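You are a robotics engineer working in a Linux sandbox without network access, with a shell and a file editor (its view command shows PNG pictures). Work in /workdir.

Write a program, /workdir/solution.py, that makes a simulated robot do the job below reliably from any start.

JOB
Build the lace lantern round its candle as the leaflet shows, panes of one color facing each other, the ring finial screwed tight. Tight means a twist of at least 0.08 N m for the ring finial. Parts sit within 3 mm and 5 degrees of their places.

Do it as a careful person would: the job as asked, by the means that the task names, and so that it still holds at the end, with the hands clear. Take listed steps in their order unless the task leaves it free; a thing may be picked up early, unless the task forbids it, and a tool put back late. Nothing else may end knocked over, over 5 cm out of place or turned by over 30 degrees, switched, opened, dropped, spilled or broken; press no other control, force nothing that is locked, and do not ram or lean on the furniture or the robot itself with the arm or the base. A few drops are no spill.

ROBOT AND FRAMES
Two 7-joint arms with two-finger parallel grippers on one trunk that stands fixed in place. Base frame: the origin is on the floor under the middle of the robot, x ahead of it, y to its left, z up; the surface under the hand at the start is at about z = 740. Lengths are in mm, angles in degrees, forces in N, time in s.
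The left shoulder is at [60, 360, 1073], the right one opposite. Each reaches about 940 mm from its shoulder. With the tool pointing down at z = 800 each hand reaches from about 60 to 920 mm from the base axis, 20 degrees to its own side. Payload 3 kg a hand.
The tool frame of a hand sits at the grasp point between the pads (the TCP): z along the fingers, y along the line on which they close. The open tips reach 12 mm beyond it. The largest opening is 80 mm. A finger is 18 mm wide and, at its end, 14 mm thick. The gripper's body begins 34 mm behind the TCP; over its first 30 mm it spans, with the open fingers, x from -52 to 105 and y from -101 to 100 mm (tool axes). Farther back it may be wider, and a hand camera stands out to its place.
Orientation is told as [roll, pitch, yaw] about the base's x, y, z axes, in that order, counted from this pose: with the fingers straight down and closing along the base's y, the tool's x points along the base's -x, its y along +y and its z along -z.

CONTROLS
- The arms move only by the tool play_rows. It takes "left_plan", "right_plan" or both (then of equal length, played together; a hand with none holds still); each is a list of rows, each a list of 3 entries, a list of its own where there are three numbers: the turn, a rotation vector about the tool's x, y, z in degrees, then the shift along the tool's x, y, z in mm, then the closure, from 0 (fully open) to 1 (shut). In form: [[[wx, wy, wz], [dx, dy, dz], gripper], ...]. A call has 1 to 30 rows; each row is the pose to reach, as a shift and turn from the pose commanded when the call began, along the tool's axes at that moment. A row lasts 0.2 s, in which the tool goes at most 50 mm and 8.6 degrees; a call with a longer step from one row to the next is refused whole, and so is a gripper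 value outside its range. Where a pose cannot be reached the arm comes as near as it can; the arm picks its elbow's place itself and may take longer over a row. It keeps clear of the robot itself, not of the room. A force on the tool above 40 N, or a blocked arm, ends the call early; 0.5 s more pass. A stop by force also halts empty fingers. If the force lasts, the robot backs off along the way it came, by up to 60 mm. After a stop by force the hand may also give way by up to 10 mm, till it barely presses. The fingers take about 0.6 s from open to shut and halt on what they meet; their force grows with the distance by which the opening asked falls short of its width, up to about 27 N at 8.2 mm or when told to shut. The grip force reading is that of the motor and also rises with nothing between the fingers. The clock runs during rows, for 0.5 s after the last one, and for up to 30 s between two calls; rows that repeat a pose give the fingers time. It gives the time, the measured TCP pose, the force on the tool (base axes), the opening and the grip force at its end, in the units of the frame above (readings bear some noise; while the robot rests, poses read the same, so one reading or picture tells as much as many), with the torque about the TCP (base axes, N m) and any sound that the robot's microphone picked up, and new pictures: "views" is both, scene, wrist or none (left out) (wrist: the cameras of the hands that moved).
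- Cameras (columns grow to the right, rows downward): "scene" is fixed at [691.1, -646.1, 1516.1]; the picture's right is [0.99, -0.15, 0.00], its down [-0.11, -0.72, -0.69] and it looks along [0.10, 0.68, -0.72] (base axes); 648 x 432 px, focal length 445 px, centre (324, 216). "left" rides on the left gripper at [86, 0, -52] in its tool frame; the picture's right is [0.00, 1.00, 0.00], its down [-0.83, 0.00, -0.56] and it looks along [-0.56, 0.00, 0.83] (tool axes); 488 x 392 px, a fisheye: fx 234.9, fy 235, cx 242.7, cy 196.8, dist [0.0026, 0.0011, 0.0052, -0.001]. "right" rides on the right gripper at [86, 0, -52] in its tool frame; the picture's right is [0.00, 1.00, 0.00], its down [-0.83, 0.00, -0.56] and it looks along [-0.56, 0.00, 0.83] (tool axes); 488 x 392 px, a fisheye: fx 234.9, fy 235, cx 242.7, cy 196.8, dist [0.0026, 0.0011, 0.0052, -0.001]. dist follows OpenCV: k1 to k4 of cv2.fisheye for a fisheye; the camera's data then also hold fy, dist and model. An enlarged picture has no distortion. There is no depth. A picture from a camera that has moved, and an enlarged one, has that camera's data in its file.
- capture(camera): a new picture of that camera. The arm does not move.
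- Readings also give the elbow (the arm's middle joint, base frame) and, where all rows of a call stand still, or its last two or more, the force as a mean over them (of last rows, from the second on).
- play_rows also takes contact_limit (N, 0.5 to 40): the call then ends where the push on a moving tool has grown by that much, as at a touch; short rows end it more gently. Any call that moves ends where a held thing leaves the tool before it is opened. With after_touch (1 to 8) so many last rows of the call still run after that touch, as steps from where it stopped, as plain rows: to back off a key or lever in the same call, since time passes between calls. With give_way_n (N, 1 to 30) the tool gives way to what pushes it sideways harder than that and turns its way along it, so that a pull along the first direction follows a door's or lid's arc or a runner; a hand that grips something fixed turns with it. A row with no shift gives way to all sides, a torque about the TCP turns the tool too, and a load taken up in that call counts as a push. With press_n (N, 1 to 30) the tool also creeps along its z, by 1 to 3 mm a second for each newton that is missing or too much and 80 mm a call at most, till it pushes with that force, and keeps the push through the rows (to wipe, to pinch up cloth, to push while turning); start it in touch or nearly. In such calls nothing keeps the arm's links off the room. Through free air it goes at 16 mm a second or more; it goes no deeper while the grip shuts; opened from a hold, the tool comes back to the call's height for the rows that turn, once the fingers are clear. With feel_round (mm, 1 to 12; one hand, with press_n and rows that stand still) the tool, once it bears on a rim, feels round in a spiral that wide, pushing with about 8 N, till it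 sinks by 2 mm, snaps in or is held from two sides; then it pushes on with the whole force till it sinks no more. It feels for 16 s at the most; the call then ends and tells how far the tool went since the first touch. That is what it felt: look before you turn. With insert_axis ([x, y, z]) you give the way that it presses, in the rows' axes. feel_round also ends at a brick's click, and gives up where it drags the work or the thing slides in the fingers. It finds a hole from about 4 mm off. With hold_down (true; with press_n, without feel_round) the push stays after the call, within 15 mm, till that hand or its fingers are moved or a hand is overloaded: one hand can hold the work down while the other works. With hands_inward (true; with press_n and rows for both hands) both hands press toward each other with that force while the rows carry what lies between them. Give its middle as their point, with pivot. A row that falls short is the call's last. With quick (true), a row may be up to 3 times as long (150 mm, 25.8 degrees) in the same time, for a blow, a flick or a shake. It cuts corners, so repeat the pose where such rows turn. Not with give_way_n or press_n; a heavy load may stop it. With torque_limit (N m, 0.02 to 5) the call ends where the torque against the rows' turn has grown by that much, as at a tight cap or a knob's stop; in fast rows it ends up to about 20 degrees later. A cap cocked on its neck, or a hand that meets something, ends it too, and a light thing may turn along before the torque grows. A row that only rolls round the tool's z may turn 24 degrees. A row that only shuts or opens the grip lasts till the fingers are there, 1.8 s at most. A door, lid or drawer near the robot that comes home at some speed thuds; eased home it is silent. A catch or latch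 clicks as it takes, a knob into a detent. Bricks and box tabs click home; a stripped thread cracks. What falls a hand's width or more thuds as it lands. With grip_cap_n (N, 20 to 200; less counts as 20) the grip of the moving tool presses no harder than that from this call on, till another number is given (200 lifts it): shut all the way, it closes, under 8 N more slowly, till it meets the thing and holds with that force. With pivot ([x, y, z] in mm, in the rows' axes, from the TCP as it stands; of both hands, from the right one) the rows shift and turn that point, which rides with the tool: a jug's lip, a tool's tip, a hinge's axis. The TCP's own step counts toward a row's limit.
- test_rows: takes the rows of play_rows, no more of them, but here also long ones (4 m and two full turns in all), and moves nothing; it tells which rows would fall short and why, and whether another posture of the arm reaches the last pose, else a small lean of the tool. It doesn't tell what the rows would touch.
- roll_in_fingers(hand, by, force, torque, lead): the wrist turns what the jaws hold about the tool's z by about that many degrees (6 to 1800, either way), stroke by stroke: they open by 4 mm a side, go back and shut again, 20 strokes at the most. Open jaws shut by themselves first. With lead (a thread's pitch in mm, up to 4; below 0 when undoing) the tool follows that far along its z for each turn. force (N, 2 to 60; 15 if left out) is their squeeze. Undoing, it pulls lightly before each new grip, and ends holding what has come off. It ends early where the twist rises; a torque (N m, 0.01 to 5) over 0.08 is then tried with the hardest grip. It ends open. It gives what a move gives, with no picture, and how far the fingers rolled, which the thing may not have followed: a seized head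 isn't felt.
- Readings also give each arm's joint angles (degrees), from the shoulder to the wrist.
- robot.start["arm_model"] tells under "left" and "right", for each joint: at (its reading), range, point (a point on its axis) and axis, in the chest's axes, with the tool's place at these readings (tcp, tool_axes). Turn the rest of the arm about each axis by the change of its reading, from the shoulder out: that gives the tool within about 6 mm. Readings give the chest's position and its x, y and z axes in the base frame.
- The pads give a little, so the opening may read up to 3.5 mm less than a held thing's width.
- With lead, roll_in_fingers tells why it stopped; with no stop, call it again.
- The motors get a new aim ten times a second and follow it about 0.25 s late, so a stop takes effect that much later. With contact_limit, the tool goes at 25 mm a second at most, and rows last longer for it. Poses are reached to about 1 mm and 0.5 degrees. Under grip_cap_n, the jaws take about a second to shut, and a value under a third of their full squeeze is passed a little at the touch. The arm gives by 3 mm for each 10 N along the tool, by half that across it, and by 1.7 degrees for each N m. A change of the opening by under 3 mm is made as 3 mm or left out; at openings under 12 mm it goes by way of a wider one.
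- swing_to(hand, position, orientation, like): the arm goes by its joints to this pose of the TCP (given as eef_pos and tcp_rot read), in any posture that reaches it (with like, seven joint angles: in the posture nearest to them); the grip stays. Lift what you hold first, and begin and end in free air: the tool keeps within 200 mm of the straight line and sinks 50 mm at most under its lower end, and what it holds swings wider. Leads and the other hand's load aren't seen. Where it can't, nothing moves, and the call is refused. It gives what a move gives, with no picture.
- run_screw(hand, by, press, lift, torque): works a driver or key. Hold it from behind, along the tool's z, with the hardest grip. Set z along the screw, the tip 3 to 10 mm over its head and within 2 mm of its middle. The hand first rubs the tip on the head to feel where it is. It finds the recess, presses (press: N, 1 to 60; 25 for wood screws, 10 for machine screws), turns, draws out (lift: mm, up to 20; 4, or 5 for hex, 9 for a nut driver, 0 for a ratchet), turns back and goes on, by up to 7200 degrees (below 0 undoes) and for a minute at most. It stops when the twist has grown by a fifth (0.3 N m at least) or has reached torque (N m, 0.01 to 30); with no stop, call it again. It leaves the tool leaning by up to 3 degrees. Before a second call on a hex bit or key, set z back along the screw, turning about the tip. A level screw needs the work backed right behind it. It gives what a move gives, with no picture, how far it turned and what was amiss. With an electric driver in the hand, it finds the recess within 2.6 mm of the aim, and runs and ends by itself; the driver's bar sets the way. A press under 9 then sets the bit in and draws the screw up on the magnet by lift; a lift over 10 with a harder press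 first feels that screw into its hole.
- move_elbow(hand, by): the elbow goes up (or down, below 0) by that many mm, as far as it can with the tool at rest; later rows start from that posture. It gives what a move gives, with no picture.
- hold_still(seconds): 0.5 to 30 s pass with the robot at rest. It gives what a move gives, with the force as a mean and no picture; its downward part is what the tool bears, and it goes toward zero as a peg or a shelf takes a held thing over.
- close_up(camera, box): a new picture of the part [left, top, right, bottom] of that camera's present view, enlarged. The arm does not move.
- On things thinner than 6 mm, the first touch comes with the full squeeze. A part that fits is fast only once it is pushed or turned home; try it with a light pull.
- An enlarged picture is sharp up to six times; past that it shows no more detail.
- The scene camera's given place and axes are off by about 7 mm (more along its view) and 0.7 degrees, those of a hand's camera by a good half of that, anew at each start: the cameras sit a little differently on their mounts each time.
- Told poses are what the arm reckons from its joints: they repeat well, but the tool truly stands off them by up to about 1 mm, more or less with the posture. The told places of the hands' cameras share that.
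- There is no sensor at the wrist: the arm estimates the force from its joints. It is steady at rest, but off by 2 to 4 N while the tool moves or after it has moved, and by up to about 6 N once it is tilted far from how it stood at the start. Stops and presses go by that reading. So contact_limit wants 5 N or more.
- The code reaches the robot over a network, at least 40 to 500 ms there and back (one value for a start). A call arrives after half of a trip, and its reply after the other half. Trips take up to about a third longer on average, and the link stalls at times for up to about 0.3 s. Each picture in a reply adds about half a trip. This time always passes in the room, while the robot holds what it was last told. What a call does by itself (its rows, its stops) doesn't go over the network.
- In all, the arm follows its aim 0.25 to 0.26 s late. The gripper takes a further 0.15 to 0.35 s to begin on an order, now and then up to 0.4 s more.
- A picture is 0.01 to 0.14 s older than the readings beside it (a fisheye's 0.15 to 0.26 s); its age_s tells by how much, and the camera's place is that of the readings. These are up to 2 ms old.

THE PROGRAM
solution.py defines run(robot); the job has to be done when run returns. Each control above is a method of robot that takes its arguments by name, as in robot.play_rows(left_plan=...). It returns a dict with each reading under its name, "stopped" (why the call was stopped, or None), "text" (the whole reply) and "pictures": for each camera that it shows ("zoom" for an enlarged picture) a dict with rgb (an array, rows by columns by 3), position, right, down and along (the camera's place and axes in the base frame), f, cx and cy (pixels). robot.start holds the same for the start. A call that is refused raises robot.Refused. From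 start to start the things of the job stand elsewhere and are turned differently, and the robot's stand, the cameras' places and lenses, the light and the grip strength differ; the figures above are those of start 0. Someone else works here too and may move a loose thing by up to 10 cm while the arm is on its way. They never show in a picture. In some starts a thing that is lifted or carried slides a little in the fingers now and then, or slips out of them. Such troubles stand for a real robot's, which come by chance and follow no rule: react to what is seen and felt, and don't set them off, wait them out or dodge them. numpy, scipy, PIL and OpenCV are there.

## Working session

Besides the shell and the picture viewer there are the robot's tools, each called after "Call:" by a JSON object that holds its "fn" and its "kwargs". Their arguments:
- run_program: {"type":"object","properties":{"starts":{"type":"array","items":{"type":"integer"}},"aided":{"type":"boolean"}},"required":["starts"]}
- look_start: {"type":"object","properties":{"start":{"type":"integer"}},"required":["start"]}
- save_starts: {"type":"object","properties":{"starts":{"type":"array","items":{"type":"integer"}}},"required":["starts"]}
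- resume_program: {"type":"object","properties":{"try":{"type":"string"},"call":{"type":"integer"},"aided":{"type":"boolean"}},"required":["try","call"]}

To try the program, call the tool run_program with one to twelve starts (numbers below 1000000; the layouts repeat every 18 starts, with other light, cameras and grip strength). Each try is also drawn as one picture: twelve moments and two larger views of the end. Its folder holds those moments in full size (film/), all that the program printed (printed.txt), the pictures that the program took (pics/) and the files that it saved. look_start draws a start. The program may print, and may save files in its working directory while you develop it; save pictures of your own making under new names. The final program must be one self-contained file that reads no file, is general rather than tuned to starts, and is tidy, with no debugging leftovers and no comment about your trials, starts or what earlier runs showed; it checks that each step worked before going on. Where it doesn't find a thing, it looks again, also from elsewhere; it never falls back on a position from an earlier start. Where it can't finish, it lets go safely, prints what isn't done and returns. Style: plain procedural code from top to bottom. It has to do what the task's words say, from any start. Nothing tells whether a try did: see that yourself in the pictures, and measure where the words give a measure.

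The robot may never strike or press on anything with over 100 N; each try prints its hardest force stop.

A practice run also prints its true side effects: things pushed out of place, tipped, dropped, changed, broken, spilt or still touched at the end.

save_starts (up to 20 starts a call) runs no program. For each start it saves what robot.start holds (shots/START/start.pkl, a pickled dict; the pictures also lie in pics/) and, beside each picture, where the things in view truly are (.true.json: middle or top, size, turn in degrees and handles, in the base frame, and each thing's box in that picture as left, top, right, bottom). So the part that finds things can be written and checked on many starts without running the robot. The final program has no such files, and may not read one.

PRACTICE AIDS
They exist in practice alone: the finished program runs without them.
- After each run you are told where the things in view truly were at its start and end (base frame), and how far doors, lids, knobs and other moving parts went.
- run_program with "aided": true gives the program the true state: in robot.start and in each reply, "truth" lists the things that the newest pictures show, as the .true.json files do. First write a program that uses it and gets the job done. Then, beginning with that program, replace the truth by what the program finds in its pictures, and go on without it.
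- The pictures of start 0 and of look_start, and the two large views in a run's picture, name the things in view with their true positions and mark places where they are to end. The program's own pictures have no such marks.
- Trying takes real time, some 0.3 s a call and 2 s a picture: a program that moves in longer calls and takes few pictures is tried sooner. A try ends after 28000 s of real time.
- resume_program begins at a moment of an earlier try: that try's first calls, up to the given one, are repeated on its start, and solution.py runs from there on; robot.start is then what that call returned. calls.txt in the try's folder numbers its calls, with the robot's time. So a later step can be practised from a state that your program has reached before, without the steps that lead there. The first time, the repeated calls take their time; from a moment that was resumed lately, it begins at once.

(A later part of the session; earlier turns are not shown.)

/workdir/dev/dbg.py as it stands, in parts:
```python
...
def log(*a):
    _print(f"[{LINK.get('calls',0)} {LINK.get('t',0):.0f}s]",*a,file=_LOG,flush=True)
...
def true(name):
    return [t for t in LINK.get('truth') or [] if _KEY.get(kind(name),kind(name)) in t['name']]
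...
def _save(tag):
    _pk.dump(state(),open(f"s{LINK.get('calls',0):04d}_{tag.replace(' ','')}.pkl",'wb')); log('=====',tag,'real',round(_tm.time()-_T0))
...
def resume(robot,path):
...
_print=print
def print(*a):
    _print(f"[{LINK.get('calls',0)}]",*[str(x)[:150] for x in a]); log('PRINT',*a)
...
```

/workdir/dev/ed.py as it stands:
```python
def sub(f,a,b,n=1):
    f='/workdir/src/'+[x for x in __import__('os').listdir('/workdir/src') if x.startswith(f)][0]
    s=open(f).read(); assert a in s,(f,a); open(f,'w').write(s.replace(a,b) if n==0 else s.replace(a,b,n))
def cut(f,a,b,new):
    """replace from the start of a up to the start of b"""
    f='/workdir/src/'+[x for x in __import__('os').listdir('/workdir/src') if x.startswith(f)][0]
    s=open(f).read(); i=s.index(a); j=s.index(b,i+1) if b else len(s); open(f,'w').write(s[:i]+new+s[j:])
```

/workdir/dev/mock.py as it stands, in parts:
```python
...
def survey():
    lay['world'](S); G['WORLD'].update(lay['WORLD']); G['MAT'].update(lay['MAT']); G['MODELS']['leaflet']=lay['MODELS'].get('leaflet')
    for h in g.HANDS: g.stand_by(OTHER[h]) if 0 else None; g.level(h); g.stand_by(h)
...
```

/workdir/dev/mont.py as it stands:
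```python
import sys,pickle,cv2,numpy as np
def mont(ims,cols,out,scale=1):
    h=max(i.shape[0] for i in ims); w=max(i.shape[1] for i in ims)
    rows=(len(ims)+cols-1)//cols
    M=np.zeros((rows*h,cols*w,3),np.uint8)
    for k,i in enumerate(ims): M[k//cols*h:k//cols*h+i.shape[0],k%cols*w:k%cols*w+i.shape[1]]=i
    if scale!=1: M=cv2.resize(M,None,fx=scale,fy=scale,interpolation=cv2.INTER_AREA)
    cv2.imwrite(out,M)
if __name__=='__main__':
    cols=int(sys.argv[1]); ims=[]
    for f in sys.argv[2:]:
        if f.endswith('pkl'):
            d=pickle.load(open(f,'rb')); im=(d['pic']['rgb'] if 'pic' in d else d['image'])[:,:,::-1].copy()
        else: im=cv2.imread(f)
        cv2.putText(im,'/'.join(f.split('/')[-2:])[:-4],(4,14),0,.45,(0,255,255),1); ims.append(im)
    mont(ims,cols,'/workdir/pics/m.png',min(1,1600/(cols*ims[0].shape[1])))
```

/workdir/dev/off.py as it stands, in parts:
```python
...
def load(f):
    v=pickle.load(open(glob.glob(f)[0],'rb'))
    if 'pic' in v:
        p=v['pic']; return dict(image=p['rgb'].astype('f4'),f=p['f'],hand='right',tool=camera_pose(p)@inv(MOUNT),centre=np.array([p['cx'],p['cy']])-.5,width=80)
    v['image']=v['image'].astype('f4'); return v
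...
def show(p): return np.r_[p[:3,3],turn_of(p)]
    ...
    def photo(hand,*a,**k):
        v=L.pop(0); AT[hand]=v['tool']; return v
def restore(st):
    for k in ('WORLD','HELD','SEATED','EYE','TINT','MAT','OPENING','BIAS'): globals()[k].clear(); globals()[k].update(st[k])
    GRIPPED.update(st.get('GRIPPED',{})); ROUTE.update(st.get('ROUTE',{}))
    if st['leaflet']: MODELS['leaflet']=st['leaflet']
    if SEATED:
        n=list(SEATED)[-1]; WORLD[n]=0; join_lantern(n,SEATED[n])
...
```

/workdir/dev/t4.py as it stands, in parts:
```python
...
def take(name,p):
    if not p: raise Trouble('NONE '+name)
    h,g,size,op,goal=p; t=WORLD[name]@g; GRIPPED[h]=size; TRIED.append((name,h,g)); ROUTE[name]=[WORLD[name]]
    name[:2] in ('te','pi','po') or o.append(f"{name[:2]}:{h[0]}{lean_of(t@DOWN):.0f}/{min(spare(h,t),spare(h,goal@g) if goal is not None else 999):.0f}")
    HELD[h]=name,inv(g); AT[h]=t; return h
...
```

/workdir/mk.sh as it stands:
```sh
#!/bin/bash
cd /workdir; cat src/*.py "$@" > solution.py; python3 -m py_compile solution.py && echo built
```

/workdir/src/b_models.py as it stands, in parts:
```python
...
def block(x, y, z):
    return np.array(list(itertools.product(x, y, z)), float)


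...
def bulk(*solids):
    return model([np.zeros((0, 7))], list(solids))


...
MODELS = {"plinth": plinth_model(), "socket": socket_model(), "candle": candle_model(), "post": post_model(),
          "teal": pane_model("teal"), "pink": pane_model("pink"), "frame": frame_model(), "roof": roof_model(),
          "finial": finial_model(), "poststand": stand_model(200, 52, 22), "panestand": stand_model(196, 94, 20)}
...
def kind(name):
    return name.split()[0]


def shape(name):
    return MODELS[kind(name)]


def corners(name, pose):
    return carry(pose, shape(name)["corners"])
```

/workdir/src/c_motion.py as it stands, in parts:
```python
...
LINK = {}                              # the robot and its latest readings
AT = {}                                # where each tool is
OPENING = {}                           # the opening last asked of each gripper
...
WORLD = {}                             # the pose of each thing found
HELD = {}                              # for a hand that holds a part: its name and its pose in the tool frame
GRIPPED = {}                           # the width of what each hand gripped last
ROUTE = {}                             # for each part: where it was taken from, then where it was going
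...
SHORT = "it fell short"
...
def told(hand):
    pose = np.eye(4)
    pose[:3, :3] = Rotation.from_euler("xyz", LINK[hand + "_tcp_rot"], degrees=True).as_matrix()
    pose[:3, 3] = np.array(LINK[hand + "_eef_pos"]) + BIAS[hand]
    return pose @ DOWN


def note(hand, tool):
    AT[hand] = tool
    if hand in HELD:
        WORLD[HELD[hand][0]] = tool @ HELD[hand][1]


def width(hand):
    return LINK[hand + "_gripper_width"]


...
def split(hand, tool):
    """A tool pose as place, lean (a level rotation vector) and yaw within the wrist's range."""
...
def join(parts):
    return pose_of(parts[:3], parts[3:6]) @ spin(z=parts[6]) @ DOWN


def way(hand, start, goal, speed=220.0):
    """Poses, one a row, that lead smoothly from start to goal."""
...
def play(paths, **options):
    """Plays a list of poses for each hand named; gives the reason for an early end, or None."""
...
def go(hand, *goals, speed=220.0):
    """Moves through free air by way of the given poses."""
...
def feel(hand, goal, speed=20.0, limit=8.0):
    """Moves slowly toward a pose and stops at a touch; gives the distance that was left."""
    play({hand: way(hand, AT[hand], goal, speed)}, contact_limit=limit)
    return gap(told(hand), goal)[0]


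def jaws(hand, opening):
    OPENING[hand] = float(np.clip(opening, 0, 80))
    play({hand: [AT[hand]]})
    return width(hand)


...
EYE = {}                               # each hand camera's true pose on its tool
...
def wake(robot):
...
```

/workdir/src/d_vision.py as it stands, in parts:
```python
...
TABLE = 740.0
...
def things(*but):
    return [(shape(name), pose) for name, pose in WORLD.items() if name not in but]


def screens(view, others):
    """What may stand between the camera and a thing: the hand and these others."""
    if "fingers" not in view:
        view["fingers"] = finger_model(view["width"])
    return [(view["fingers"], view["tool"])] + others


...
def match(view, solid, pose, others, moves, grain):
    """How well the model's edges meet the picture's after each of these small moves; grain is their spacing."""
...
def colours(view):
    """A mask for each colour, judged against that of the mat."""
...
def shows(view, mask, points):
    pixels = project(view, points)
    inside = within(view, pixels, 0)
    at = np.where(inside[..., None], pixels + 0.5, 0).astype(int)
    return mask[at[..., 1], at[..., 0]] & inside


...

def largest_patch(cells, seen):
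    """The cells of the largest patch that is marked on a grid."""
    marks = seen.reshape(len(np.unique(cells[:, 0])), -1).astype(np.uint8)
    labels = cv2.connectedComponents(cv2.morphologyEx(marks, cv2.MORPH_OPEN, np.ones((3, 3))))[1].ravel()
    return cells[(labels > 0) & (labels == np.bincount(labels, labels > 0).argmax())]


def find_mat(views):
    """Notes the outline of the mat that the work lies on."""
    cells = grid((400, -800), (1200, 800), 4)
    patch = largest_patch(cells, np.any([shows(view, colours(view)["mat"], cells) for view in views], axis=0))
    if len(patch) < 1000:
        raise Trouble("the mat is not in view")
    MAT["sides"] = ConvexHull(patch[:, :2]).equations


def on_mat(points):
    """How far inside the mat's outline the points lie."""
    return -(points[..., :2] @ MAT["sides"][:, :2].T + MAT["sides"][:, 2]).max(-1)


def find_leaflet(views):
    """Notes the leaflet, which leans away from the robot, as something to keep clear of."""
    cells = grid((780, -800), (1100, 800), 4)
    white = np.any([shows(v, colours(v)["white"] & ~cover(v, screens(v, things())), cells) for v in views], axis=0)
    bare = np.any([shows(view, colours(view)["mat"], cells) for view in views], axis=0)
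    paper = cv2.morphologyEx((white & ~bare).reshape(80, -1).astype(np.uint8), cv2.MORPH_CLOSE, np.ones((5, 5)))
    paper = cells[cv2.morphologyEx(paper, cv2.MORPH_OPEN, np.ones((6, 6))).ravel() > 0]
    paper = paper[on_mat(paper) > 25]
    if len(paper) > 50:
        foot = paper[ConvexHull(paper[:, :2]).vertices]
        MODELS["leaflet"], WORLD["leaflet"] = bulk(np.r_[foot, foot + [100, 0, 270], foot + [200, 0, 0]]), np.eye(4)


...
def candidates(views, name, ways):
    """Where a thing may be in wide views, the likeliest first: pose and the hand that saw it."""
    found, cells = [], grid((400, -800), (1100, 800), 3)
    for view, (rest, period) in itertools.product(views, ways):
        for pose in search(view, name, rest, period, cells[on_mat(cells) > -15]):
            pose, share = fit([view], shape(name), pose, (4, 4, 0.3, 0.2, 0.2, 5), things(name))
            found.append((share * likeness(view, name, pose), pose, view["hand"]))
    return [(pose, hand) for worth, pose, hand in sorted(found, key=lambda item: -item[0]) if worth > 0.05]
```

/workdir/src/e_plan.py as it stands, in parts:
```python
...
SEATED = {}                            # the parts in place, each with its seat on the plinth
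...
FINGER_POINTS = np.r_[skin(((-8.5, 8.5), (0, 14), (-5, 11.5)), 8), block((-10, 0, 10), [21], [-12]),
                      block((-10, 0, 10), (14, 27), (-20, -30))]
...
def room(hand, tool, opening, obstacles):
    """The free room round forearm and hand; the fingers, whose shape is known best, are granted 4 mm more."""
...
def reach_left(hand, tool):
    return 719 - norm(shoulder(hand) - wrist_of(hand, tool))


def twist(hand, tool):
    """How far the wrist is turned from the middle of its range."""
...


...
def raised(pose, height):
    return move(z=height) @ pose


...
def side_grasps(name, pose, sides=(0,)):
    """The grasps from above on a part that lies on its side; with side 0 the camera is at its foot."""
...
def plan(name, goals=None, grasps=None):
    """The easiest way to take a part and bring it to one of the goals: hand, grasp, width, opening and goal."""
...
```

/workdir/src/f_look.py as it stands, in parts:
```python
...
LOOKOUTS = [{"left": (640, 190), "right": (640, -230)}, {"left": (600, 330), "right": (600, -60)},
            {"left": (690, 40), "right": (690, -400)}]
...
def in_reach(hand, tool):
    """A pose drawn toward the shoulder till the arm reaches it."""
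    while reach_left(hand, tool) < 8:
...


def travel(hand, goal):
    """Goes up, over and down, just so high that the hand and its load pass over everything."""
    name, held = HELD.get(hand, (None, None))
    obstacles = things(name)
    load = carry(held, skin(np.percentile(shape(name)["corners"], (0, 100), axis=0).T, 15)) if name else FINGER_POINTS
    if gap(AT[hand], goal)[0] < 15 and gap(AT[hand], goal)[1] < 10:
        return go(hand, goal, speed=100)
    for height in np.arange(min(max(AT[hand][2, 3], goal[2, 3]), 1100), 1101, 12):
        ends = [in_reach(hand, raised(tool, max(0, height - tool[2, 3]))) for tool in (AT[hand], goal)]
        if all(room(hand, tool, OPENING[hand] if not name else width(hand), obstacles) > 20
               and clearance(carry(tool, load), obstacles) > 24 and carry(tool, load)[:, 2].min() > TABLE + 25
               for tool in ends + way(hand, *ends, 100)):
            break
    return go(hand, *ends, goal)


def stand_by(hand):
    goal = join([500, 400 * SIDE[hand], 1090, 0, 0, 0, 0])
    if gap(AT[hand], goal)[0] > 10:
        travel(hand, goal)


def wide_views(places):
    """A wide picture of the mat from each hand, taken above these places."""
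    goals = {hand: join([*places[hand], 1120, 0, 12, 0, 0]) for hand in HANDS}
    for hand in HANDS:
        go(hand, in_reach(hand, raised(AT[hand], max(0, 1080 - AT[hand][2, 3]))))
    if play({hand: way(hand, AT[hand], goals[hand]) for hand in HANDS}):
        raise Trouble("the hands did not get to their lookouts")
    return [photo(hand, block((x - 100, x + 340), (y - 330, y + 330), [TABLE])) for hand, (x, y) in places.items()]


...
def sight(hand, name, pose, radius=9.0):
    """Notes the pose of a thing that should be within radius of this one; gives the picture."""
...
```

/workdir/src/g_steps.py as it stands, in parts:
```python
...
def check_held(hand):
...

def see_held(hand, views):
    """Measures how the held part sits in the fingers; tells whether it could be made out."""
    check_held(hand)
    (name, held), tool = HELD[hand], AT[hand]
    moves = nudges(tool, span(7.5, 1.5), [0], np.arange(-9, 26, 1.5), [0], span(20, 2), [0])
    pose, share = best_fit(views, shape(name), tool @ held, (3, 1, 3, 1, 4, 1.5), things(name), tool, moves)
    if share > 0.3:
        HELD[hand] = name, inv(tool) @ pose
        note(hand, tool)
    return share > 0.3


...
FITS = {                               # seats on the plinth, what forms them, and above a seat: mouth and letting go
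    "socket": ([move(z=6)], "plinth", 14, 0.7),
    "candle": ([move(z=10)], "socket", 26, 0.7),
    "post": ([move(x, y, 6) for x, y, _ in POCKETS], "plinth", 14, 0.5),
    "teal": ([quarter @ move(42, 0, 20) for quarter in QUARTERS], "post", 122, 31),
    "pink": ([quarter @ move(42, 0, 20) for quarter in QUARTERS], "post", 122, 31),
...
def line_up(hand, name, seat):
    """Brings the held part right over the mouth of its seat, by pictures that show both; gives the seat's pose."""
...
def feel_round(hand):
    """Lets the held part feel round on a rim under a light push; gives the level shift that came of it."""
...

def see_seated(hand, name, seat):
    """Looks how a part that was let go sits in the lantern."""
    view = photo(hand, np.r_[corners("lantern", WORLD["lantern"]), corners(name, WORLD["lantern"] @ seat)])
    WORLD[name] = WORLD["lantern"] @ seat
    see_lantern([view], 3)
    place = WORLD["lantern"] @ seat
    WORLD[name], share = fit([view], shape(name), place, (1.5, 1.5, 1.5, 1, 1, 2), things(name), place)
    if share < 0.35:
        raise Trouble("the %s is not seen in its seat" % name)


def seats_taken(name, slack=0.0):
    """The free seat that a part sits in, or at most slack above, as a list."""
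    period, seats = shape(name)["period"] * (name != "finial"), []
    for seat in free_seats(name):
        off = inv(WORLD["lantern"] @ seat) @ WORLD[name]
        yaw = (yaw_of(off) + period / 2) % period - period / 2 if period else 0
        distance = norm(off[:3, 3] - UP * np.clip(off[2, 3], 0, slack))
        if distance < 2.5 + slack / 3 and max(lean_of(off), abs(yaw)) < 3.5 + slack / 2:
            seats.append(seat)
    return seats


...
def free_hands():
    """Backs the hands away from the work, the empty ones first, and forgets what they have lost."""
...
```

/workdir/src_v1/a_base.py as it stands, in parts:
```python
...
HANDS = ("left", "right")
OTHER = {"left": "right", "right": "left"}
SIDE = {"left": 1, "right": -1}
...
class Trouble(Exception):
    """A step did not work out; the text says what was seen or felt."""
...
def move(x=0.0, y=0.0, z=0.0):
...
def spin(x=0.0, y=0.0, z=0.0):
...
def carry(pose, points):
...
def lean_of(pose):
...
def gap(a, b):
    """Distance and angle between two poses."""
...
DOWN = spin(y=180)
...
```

```bash
cd /workdir/dev; cat t4.py; cat > /tmp/a.py <<'E'
from off import *
for run,f in (('033_start37','s*_finial*'),('033_start39','s*_socket*')):
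    fs=sorted(glob.glob(f'/workdir/runs/{run}/'+f)); print(fs)
for f in (sorted(glob.glob('/workdir/runs/033_start37/s*_finial*'))[0],sorted(glob.glob('/workdir/runs/033_start39/s*_mishap*'))[1]):
    restore(pickle.load(open(f,'rb'))); n='finial'; P=WORLD[n]
    print(f,show(P),P[:3,2],{k:v[:2,3].round().tolist() for k,v in WORLD.items()})
    for side in (0,180):
      for g,s,o in side_grasps(n,P,[side]):
        T=P@g
        print(side,round(lean_of(T@DOWN)),[(h[0],round(reach_left(h,T)),round(twist(h,T)),[(k,round(r,1)) for k in WORLD if k!=n for r in [min(room(h,raised(T,z),o,[(shape(k),WORLD[k])]) for z in (0,17,34,50))] if r<5]) for h in HANDS if reach_left(h,T)>-30])
E
./py /tmp/a.py
```

```text
exec(open('/workdir/dev/off.py').read()); exec(open('/workdir/dev/lay2.py').read())
o=[]
def take(name,p):
    if not p: raise Trouble('NONE '+name)
    h,g,size,op,goal=p; t=WORLD[name]@g; GRIPPED[h]=size; TRIED.append((name,h,g)); ROUTE[name]=[WORLD[name]]
    name[:2] in ('te','pi','po') or o.append(f"{name[:2]}:{h[0]}{lean_of(t@DOWN):.0f}/{min(spare(h,t),spare(h,goal@g) if goal is not None else 999):.0f}")
    HELD[h]=name,inv(g); AT[h]=t; return h
def stand_by(h): pass
def nop(*a,**k): return True
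travel=see_held=photo=go=feel=survey=see_seated=screw_tight=nop
def insert(h,n,seat): WORLD[n]=WORLD['lantern']@seat
def set_down(h,goal): WORLD[HELD.pop(h)[0]]=goal
def let_go(h,*a): HELD.pop(h)
_park=park
def park(name,*a):
    o.append('PARK'); r=_park(name,*a); o.append(str(WORLD[name][:2,3].round()) if r else 'no'); return r
def hand_over(g):
    n=HELD[g][0]; m=meeting(g); HELD.pop(g); HELD[OTHER[g]]=n,inv(m[1]); GRIPPED[OTHER[g]]=m[2]; return OTHER[g]
for s in map(int,sys.argv[1:]):
    world(s); t=time.time(); SEATED.clear(); o.clear(); TRIED.clear(); HELD.clear()
    try:
        for st,n in STEPS: st(n)
        o.append('OK')
    except Trouble as e: o.append(str(e))
    site=WORLD.get('lantern',np.eye(4))
    print(s,site[:2,3],round(yaw_of(site)),' '.join(o),round(time.time()-t,1))
['/workdir/runs/033_start37/s0289_finial.pkl']
['/workdir/runs/033_start39/s0140_socket.pkl']
/workdir/runs/033_start37/s0289_finial.pkl [817.97 138.   751.65 101.03 -12.71 -12.06] [-0.26 -0.94 -0.2 ] {'finial': [818.0, 138.0], 'leaflet': [0.0, 0.0], 'poststand': [632.0, 160.0], 'panestand': [772.0, -411.0], 'lantern': [646.0, -103.0]}
0 0 [('l', 8, -44, [('leaflet', np.float64(-11.2))])]
0 12 [('l', 7, -44, [('leaflet', np.float64(-11.3))])]
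0 12 [('l', 6, -44, [('leaflet', np.float64(-13.1))])]
0 24 [('l', 3, -44, [('leaflet', np.float64(-7.3))])]
0 24 [('l', 0, -44, [('leaflet', np.float64(-12.4))])]
0 36 [('l', -4, -44, [('leaflet', np.float64(-17.4)), ('poststand', np.float64(-17.4)), ('panestand', np.float64(-17.4)), ('lantern', np.float64(-17.4))])]
0 36 [('l', -8, -44, [('leaflet', np.float64(-12.6)), ('poststand', np.float64(1.3)), ('lantern', np.float64(-8.3))])]
180 0 [('l', 8, 136, [('leaflet', np.float64(-11.2))])]
180 12 [('l', 6, 136, [('leaflet', np.float64(-13.1))])]
180 12 [('l', 7, 136, [('leaflet', np.float64(-11.3))])]
180 24 [('l', 0, 136, [('leaflet', np.float64(-12.4))])]
180 24 [('l', 3, 136, [('leaflet', np.float64(-7.3))])]
180 36 [('l', -8, 136, [('leaflet', np.float64(-17.4)), ('poststand', np.float64(-17.4)), ('panestand', np.float64(-17.4)), ('lantern', np.float64(-17.4))])]
180 36 [('l', -4, 136, [('leaflet', np.float64(-6.5))])]
/workdir/runs/033_start39/s0120_mishap.pkl [752.01  23.02 765.13 103.02   8.9   12.65] [ 0.23 -0.95 -0.23] {'frame': [661.0, 42.0], 'roof': [691.0, -275.0], 'candle': [789.0, 134.0], 'socket': [849.0, -226.0], 'finial': [752.0, 23.0], 'leaflet': [0.0, 0.0], 'poststand': [664.0, 153.0], 'panestand': [806.0, -402.0], 'post 0': [592.0, 120.0], 'post 1': [640.0, 142.0], 'post 2': [688.0, 164.0], 'post 3': [734.0, 187.0], 'pink 0': [866.0, -357.0], 'pink 1': [777.0, -419.0], 'teal 0': [738.0, -451.0], 'teal 1': [824.0, -387.0], 'lantern': [647.0, -116.0]}
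0 0 [('l', 28, -5, [('frame', np.float64(4.0))]), ('r', 9, -150, [('frame', np.float64(4.0))])]
0 12 [('l', 52, -5, []), ('r', -3, -150, [])]
0 12 [('l', 0, -5, [('frame', np.float64(2.2))]), ('r', 18, -150, [('frame', np.float64(2.2))])]
0 24 [('l', 70, -5, [('post 1', np.float64(-1.8))]), ('r', -18, -150, [])]
0 24 [('r', 23, -150, [('frame', np.float64(4.1))])]
0 36 [('l', 82, -5, [('frame', np.float64(-8.2)), ('roof', np.float64(-8.2)), ('candle', np.float64(-8.2)), ('socket', np.float64(-8.2)), ('leaflet', np.float64(-8.2)), ('poststand', np.float64(-8.2)), ('panestand', np.float64(-8.2)), ('post 0', np.float64(-8.2)), ('post 1', np.float64(-8.2)), ('post 2', np.float64(-8.2)), ('post 3', np.float64(-8.2)), ('pink 0', np.float64(-8.2)), ('pink 1', np.float64(-8.2)), ('teal 0', np.float64(-8.2)), ('teal 1', np.float64(-8.2)), ('lantern', np.float64(-8.2))])]
0 36 [('r', 24, -150, [('frame', np.float64(3.5))])]
180 0 [('l', 28, 175, [('frame', np.float64(4.0))]), ('r', 9, 30, [('frame', np.float64(4.0))])]
180 12 [('l', 0, 175, [('frame', np.float64(2.2))]), ('r', 18, 30, [('frame', np.float64(2.2))])]
180 12 [('l', 52, 175, []), ('r', -3, 30, [])]
180 24 [('r', 23, 30, [('frame', np.float64(4.1))])]
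180 24 [('l', 70, 175, [('post 1', np.float64(-1.8))]), ('r', -18, 30, [])]
180 36 [('r', 24, 30, [('frame', np.float64(-8.2)), ('roof', np.float64(-8.2)), ('candle', np.float64(-8.2)), ('socket', np.float64(-8.2)), ('leaflet', np.float64(-8.2)), ('poststand', np.float64(-8.2)), ('panestand', np.float64(-8.2)), ('post 0', np.float64(-8.2)), ('post 1', np.float64(-8.2)), ('post 2', np.float64(-8.2)), ('post 3', np.float64(-8.2)), ('pink 0', np.float64(-8.2)), ('pink 1', np.float64(-8.2)), ('teal 0', np.float64(-8.2)), ('teal 1', np.float64(-8.2)), ('lantern', np.float64(-8.2))])]
180 36 [('l', 82, 175, [('candle', np.float64(3.0)), ('post 0', np.float64(0.3)), ('post 1', np.float64(-7.6)), ('post 2', np.float64(-3.8)), ('post 3', np.float64(4.3))])]
```

```bash
cd /workdir; cat >> dev/dbg.py <<'E'
_call2=call
def call(control,**a):
    r=_call2(control,**a)
    for h in HANDS:
        j=r.get(h+'_joint angles')
        if j is not None and abs(j[0])>95 and abs(j[0]-LINK.get('j'+h,0))>8: log('  JOINTS',h,j)
        if j is not None: LINK['j'+h]=j[0]
    if control=='play_rows' and 'out of reach' in r['text']: log('  SHORT',[l[:200] for l in r['text'].split('\n') if 'out of reach' in l])
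    return r
E
cat > dev/x1.py <<'E'
def run(robot):
    resume(robot,'033_start37/s0289')
    for h in HANDS: note(h,AT[h])
    n='finial'; h='left'
    def tr(): call('capture',camera='scene'); return [(t['centre'],t['tilt'],t['yaw']) for t in true(n)]
    def ends(): return [(spin(z=f)@move(0,0,21.5)@spin(x=90)@spin(z=s)@spin(x=t)@spin(y=l)@move(z=-12),42.5,54) for f in (0,180) for s in (0,180) for t in (-13,13) for l in (0,)]
    def hub(): return [(spin(z=f)@move(0,4.5,5.9)@spin(x=90)@spin(z=s)@move(z=-12),11.8,30) for f in (0,180) for s in (0,180)]
    def tip(): 
        return [(spin(z=f)@move(0,0,4.5)@spin(x=90)@spin(z=s+90)@spin(x=t)@spin(y=l)@move(z=-9),19.6,27) for f in (0,180) for s in (0,180) for t in (-12,12) for l in (-13,0,13)]
    for label,G,touch in (('ends',ends,True),('hub',hub,True),('ends',ends,False),('tip',tip,False)):
        try:
            gs=[g for g in G() if lean_of(WORLD[n]@g[0]@DOWN)<(8 if label=='ends' else 30)]
            gs=[(inv(WORLD[n])@raised(T,max(0,TABLE+1-carry(T,np.r_[FINGER_POINTS+[0,o/2,0],(FINGER_POINTS+[0,o/2,0])*[1,-1,1]])[:,2].min())),s,o) for g,s,o in gs for T in [WORLD[n]@g]]
            c=plan(n,None,gs)
            if not c: _print(label,'no plan'); continue
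            h,g,size,op,_=c; OPENING[h]=op; GRIPPED[h]=size
            travel(h,raised(WORLD[n]@g,40)); sight(h,n,WORLD[n],9); T=WORLD[n]@g
            go(h,raised(T,20),speed=60); feel(h,raised(T,1),25)
            if touch:
                l=feel(h,raised(T,-7),8,5); _print('touch at',(told(h)-T)[2,3].round(1),LINK[h+'_contact_force'],'tip z',(told(h)[2,3]-12).round(1))
                go(h,raised(told(h),1.2),speed=20)
            _print(label,'lean',lean_of(T@DOWN).round(),'tip z',(told(h)[2,3]-12).round(1),LINK[h+'_contact_force'],'w',jaws(h,0),tr())
            T=AT[h]; call('capture',camera=h)
            s=play({h:way(h,T,raised(T,15),50)}); _print(' lifted',s and s[:60],width(h),tr())
            if not s:
                s=play({h:way(h,AT[h],move(0,-15,0)@AT[h],100)+way(h,move(0,-15,0)@AT[h],AT[h],100)}); _print(' shaken',s and s[:60],width(h),tr())
                feel(h,raised(T,.5),14)
            jaws(h,op); go(h,raised(T,45),speed=60); sight(h,n,WORLD[n],15)
        except Trouble as e: _print(label,e)
    _print(LINK['left_joint angles'],LINK['right_joint angles'])
    for h in HANDS:
        go(h,in_reach(h,raised(AT[h],1100-AT[h][2,3])))
        t=LINK['t']; r=call('swing_to',hand=h,position=[660,430*SIDE[h],1080],orientation=[0,0,0],like=[9.5*SIDE[h],10,0,110,0,60,15]); _print(r['t']-t,r['stopped'],r[h+'_eef_pos'],r[h+'_tcp_rot'],r[h+'_joint angles'])
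E
./mk.sh dev/dbg.py dev/x1.py
```

```text
built
```

Call:
{"fn": "resume_program", "kwargs": {"try": "033_start37", "call": 289, "aided": true}}

```text
start 37: the program ran to its end; ended at 562 s after 24 calls; force stops 0; side effects: none; picture: runs/035_start37/film.png
truly, at the start (base frame, mm): lantern plinth middle [782.0, -78.0, 750.0], turned -79.0 degrees; candle socket middle [847.0, -219.0, 755.0], turned -72.0 degrees; votive candle middle [900.0, 195.0, 764.0], turned 59.0 degrees; grooved post middle [705.0, 131.0, 814.0], turned -111.0 degrees; grooved post middle [656.0, 149.0, 814.0], turned -111.0 degrees; grooved post middle [608.0, 168.0, 814.0], turned -111.0 degrees; grooved post middle [559.0, 187.0, 814.0], turned -111.0 degrees; pink lace pane middle [743.0, -420.0, 799.0], turned -77.0 degrees; teal lace pane middle [692.0, -431.0, 799.0], turned -77.0 degrees; teal lace pane middle [794.0, -408.0, 799.0], turned -77.0 degrees; pink lace pane middle [844.0, -396.0, 799.0], turned -77.0 degrees; crown frame middle [639.0, 34.0, 749.0], turned -74.0 degrees; lantern roof middle [692.0, -282.0, 770.0], turned -83.0 degrees; ring finial middle [812.0, 114.0, 747.0], turned -16.0 degrees; pane stand middle [771.0, -413.0, 750.0], turned 13.0 degrees; post stand middle [632.0, 159.0, 751.0], turned -21.0 degrees
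truly, at the end (base frame, mm): lantern plinth middle [646.0, -103.0, 750.0], turned -77.0 degrees; grooved post middle [596.0, -72.0, 814.0], turned 12.0 degrees; grooved post middle [614.0, -153.0, 814.0], turned 13.0 degrees; grooved post middle [696.0, -135.0, 814.0], turned -167.0 degrees; pink lace pane middle [605.0, -112.0, 814.0], turned -77.0 degrees; teal lace pane middle [655.0, -144.0, 814.0], turned 13.0 degrees; crown frame middle [646.0, -103.0, 879.0], turned 13.0 degrees; lantern roof middle [646.0, -103.0, 909.0], turned 13.0 degrees; ring finial middle [812.0, 112.0, 747.0], turned -16.0 degrees; purple satin spool middle [535.0, 473.0, 774.0], turned 11.0 degrees; pane stand middle [771.0, -413.0, 750.0], turned 13.0 degrees; red satin spool middle [525.0, 526.0, 774.0], turned -169.0 degrees; spool dowel middle [723.0, 578.0, 759.0], turned -52.0 degrees; dowel rest middle [724.0, 575.0, 751.0], turned -79.0 degrees; green satin spool middle [514.0, 579.0, 774.0], turned 11.0 degrees; spool holder middle [525.0, 526.0, 749.0], turned -79.0 degrees
touch at -6.1 [-1.7, 1.8, 2.2] tip z 741.2
ends lean 1.0 tip z 743.0 [-1.1, 1.9, 1.8] w 42.3 [([812.0, 113.0, 748.0], 102, -16.0)]
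 lifted None 42.3 [([812.0, 113.0, 763.0], 102, -16.0)]
 shaken None 42.3 [([811.0, 112.0, 763.0], 102, -16.0)]
hub no plan
ends no plan
tip no plan
[24.9, 67.5, -13.1, 52.5, 14.2, 60.1, -2.4] [-0.9, 23.7, 27.5, 104.0, -12.9, 55.5, -70.4]
2.6000000000000227 None [659.9, 429.9, 1080.4] [-0.2, 0.1, 0.1] [-10.6, 9.4, 4.1, 105.1, -0.5, 65.7, -6.2]
2.6000000000000227 None [659.5, -430.2, 1079.5] [0.1, 0.0, 0.0] [-17.6, 9.4, 11.6, 105.4, -2.0, 65.4, -5.4]
```

```bash
cd /workdir; rm -rf src_v2; cp -r src src_v2; cd dev; cat > /tmp/e.py <<'E'
from ed import *
# A: stand-by and unwinding
cut('f_','def stand_by','def wide_views','''def rest_pose(hand, height=1060):
    return join([660, 430 * SIDE[hand], height, 0, 0, 0, 0])


def stand_by(hand):
    if gap(AT[hand], rest_pose(hand))[0] > 10:
        travel(hand, rest_pose(hand))


''')
sub('f_','''def travel(hand, goal):''','''def rise(hand, height):
    """Goes straight up to this height; an arm whose shoulder has wound up toward its stop is then swung back."""
    wound = abs(LINK[hand + "_joint angles"][0]) > 110
    top = in_reach(hand, raised(AT[hand], max(0, (1130 if wound else height) - AT[hand][2, 3])))
    if not wound:
        return go(hand, top)
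    play({hand: way(hand, AT[hand], top)})
    if AT[hand][2, 3] > 1020:
        call("swing_to", hand=hand, position=rest_pose(hand, 1130)[:3, 3].tolist(), orientation=[0, 0, 0],
             like=LINK["robot"].start[hand + "_joint angles"])
        note(hand, told(hand))


def travel(hand, goal):''')
E
cat > /tmp/e.py <<'E'
from ed import *
cut('f_','def stand_by','def wide_views','''def stand_by(hand):
    if gap(AT[hand], rest_pose(hand))[0] > 10:
        travel(hand, rest_pose(hand))


''')
sub('f_','''def travel(hand, goal):''','''def rest_pose(hand, height=1060):
    return join([660, 430 * SIDE[hand], height, 0, 0, 0, 0])


def at_height(hand, tool, height):
    """A pose raised to at least this height, as far as the arm reaches there."""
    return in_reach(hand, raised(tool, max(0, height - tool[2, 3])))


def unwind(hand):
    """Swings an arm whose shoulder has wound up toward its stop back into its first posture, high over the work."""
    if abs(LINK[hand + "_joint angles"][0]) > 110:
        play({hand: way(hand, AT[hand], at_height(hand, AT[hand], 1130))})
        if AT[hand][2, 3] > 1020:
            call("swing_to", hand=hand, position=rest_pose(hand, 1130)[:3, 3].tolist(), orientation=[0, 0, 0],
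                 like=LINK["robot"].start[hand + "_joint angles"])
            note(hand, told(hand))


def travel(hand, goal):''')
sub('f_','''        return go(hand, goal, speed=100)
''','''        return go(hand, goal, speed=100)
    if gap(AT[hand], goal)[0] > 60:
        unwind(hand)
''')
sub('f_','''[in_reach(hand, raised(tool, max(0, height - tool[2, 3]))) for tool in (AT[hand], goal)]''','''[at_height(hand, tool, height) for tool in (AT[hand], goal)]''')
sub('f_','''        go(hand, in_reach(hand, raised(AT[hand], max(0, 1080 - AT[hand][2, 3]))))
''','''        unwind(hand)
        go(hand, at_height(hand, AT[hand], 1060))
''')
# B: leaflet
cut('d_','def largest_patch','def find_mat','''def largest_patch(cells, seen, gaps, specks):
    """The cells of the largest patch that is marked on a grid, once gaps are closed and specks removed."""
    marks = np.pad(seen.reshape(len(np.unique(cells[:, 0])), -1).astype(np.uint8), 8)
    for kind_of, size in ((cv2.MORPH_CLOSE, gaps), (cv2.MORPH_OPEN, specks)):
        marks = cv2.morphologyEx(marks, kind_of, np.ones((size, size)))
    labels = cv2.connectedComponents(marks)[1][8:-8, 8:-8].ravel()
    return cells[(labels > 0) & (labels == np.bincount(labels, labels > 0).argmax())]


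''')
sub('d_','''    patch = largest_patch(cells, np.any([shows(view, colours(view)["mat"], cells) for view in views], axis=0))
''','''    patch = largest_patch(cells, np.any([shows(view, colours(view)["mat"], cells) for view in views], axis=0), 1, 3)
''')
cut('d_','    paper = cv2.morphologyEx((white','    if len(paper) > 50','''    paper = largest_patch(cells, white & ~bare & (on_mat(cells) > 25), 5, 5)
''')
sub('d_','cells[on_mat(cells) > -15]','cells[on_mat(cells) > 3]')
# C
sub('g_','np.clip(off[2, 3], 0, slack)','np.clip(off[2, 3], -2, slack)')
sub('g_','np.arange(-9, 26, 1.5)','np.arange(-18, 26, 1.5)')
# D
cut('g_','def insert','def see_seated','''def lifts_roof(hand):
    """Tries the finial with a light pull; once its thread has caught, the roof comes along."""
    low, roof = AT[hand], WORLD["lantern"] @ SEATED["roof"]
    go(hand, raised(low, 5), speed=20)
    view, others = photo(hand, corners("roof", roof), 10), things("lantern")
    heights = np.arange(-1, 6.1, 0.5)
    worth = match(view, shape("roof"), roof, screens(view, others), np.array([move(z=z) for z in heights]), 0.5)
    if heights[worth.argmax()] < 2.2:
        return False
    feel(hand, low, 9)
    return True


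def insert(hand, name, seat):
    """Lowers the held part into its seat; where it lands on the rim, it is lined up anew and then feels its way."""
    _, _, mouth, release = FITS[kind(name)]
    inside = max(release, mouth - 7)
    ROUTE[name] += [raised(WORLD["lantern"] @ seat, height) for height in (0, max(release, mouth - 5))]
    for k in range(4):
        tool = line_up(hand, name, seat) @ inv(HELD[hand][1])
        go(hand, raised(tool, mouth + 4), speed=60)
        entered = feel(hand, raised(tool, inside), 9) < 2
        check_held(hand)
        if k and not entered:
            tool = feel_round(hand) @ tool
            entered = (AT[hand] - tool)[2, 3] < mouth - 3.5
        if name == "finial":
            entered = entered or lifts_roof(hand)
        elif entered and (AT[hand] - tool)[2, 3] > release:
            entered = feel(hand, raised(tool, release), 20) < 3
        if entered:
            return
        go(hand, raised(tool, mouth + 10), speed=60)
    raise Trouble("the %s does not go into its seat" % name)


''')
E
./py /tmp/e.py
cat > /tmp/a.py <<'E'
from off import *
import os
for d in sorted(glob.glob('/workdir/runs/0[23]*')):
    fs=sorted(glob.glob(d+'/v00*wide*')); ss=sorted(glob.glob(d+'/s*plinth*'))
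    if len(fs)<2 or not ss: continue
    st=pickle.load(open(ss[0],'rb')); restore(st); old=st['leaflet']['corners']; WORLD.pop('leaflet')
    vs=[load(f) for f in fs[:2]]; EYE.update(vs[0]['state']['EYE'])
    find_mat(vs); find_leaflet(vs); c=MODELS['leaflet']['corners']
    print(os.path.basename(d),old[:,:2].min(0),old[:,1].max(),c[:,:2].min(0),c[:,1].max())
E
./py /tmp/a.py
```

```text
020_start0 [ 940. -252.] 188.0 [ 936. -256.] 184.0
028_start13 [856. -88.] 400.0 [852. -92.] 396.0
028_start5 [ 928. -128.] 324.0 [ 920. -132.] 316.0
029_start1 [ 880. -300.] 160.0 [ 876. -176.] 156.0
029_start11 [ 928. -296.] 152.0 [ 920. -172.] 148.0
029_start13 [856. -88.] 400.0 [852. -92.] 396.0
029_start14 [ 940. -316.] 132.0 [ 932. -212.] 128.0
033_start37 [ 880. -300.] 160.0 [ 876. -304.] 156.0
033_start39 [ 884. -300.] 148.0 [ 880. -308.] 148.0
033_start40 [ 936. -240.] 196.0 [ 932. -244.] 188.0
033_start42 [ 780. -220.] 232.0 [ 924. -224.] 228.0
033_start43 [ 860. -224.] 232.0 [ 856. -228.] 228.0
033_start44 [ 880. -136.] 328.0 [ 876. -140.] 324.0
033_start45 [ 952. -292.] 148.0 [ 948. -292.] 144.0
033_start46 [ 900. -208.] 240.0 [ 896. -120.] 236.0
033_start47 [ 920. -296.] 160.0 [ 916. -300.] 156.0
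033_start48 [916. -36.] 420.0 [912.  76.] 412.0
033_start51 [ 924. -200.] 228.0 [ 920. -204.] 228.0
033_start53 [ 888. -136.] 316.0 [ 884. -140.] 312.0
```

```bash
cd /workdir/dev; cat > /tmp/e.py <<'E'
from ed import *
cut('d_','def largest_patch','def find_mat','''def patches(cells, seen, gaps, least):
    """The cells of the patches marked on a grid that have at least this share of the largest one's size."""
    marks = np.pad(seen.reshape(len(np.unique(cells[:, 0])), -1).astype(np.uint8), 8)
    marks = cv2.morphologyEx(marks, cv2.MORPH_CLOSE, np.ones((gaps, gaps)))
    marks = cv2.morphologyEx(marks, cv2.MORPH_OPEN, np.ones((max(gaps, 3), max(gaps, 3))))
    labels = cv2.connectedComponents(marks)[1][8:-8, 8:-8].ravel()
    sizes = np.bincount(labels, labels > 0)
    return cells[(labels > 0) & (sizes[labels] >= least * sizes.max())]


''')
sub('d_','''    patch = largest_patch(cells, np.any([shows(view, colours(view)["mat"], cells) for view in views], axis=0), 1, 3)
''','''    patch = patches(cells, np.any([shows(view, colours(view)["mat"], cells) for view in views], axis=0), 1, 1.0)
''')
sub('d_','largest_patch(cells, white & ~bare & (on_mat(cells) > 25), 5, 5)','patches(cells, white & ~bare & (on_mat(cells) > 25), 5, 0.08)')
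E
./py /tmp/e.py; ./py /tmp/a.py | awk '{print}' | grep -E "029|42|46|48"
cat > x1.py <<'E'
def run(robot):
    wake(robot)
    survey()
    rng=np.random.default_rng(int(WORLD['plinth'][0,3]*1000))
    _save('surveyed')
    for name in ('post %d'%rng.integers(4), ['teal','pink'][rng.integers(2)]+' %d'%rng.integers(2), ['candle','socket'][rng.integers(2)]):
        try:
            c=plan(name)
            if not c: _print('no plan',name); continue
            h=take(name,c); old=ROUTE[name][0]
            up=rng.uniform(15,70); a=rng.uniform(0,6.3); d=rng.uniform(2,7)
            go(h,move(d*np.cos(a),d*np.sin(a),up)@AT[h])
            OPENING[h]=min(80,GRIPPED[h]+14)
            play({h:[AT[h],AT[h],raised(AT[h],4)]+way(h,raised(AT[h],4),at_height(h,AT[h],1040))})
            del HELD[h]; WORLD[name]=old
            _save('dropped '+name)
            for places in LOOKOUTS: wide_views(places)
            T=true(name); known=[corners(n,p).mean(0) for n,p in WORLD.items() if n!=name and kind(n)==kind(name)]
            t=max(T,key=lambda t:min([norm(k-t['centre']) for k in known]+[999]))
            m=np.array(t['centre']); _print(name,'from',corners(name,old).mean(0).round(),'up',round(up),t['centre'],t['tilt'],t['yaw'])
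            h='left' if m[1]>-60 else 'right'; stand_by(OTHER[h])
            for dx,dy in ((-20,110),(-150,-110),(-60,0)):
                go(h,in_reach(h,join([m[0]+dx+86,m[1]+dy,990,0,0,0,0])))
                photo(h,m+block((-85,85),(-85,85),(-40,40)),tag='close')
            if t['tilt']>20 or norm(corners(name,old).mean(0)-m)>15:
                del WORLD[name]; MODELS['junk'+kind(name)]=bulk(block((-25,25),(-25,25),(-9,9))); WORLD['junk'+kind(name)]=move(*m)
        except Trouble as e: _print(name,e); free_hands()
E
cd ..; ./mk.sh dev/dbg.py && python3 dev/mock.py 0 | tail -3; ./mk.sh dev/dbg.py dev/x1.py
```

```text
029_start1 [ 880. -300.] 160.0 [ 876. -304.] 156.0
029_start11 [ 928. -296.] 152.0 [ 920. -300.] 148.0
029_start13 [856. -88.] 400.0 [852. -92.] 396.0
029_start14 [ 940. -316.] 132.0 [ 932. -320.] 128.0
033_start39 [ 884. -300.] 148.0 [ 880. -308.] 148.0
033_start42 [ 780. -220.] 232.0 [ 924. -224.] 228.0
033_start45 [ 952. -292.] 148.0 [ 948. -292.] 144.0
033_start46 [ 900. -208.] 240.0 [ 896. -212.] 236.0
033_start48 [916. -36.] 420.0 [912. -40.] 412.0
built
== layout 0
[382] The lantern is built and its finial is tight.
384 calls 14 s
built
```

```bash
cd /workdir; python3 - <<'E'
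s=open('dev/x1.py').read()
s=s.replace("""            for places in LOOKOUTS: wide_views(places)
            T=true(name);""","""            T=[]
            for places in LOOKOUTS: wide_views(places); T+=true(name)
            call('capture',camera='scene'); T+=true(name); call('capture',camera='left'); T+=true(name)
            """)
open('dev/x1.py','w').write(s)
E
./mk.sh dev/dbg.py dev/x1.py; sed -n 14,22p dev/x1.py
```

```text
            play({h:[AT[h],AT[h],raised(AT[h],4)]+way(h,raised(AT[h],4),at_height(h,AT[h],1040))})
            del HELD[h]; WORLD[name]=old
            _save('dropped '+name)
            T=[]
            for places in LOOKOUTS: wide_views(places); T+=true(name)
            call('capture',camera='scene'); T+=true(name); call('capture',camera='left'); T+=true(name)
             known=[corners(n,p).mean(0) for n,p in WORLD.items() if n!=name and kind(n)==kind(name)]
            t=max(T,key=lambda t:min([norm(k-t['centre']) for k in known]+[999]))
            m=np.array(t['centre']); _print(name,'from',corners(name,old).mean(0).round(),'up',round(up),t['centre'],t['tilt'],t['yaw'])Sorry: IndentationError: unexpected indent (solution.py, line 1813)
```

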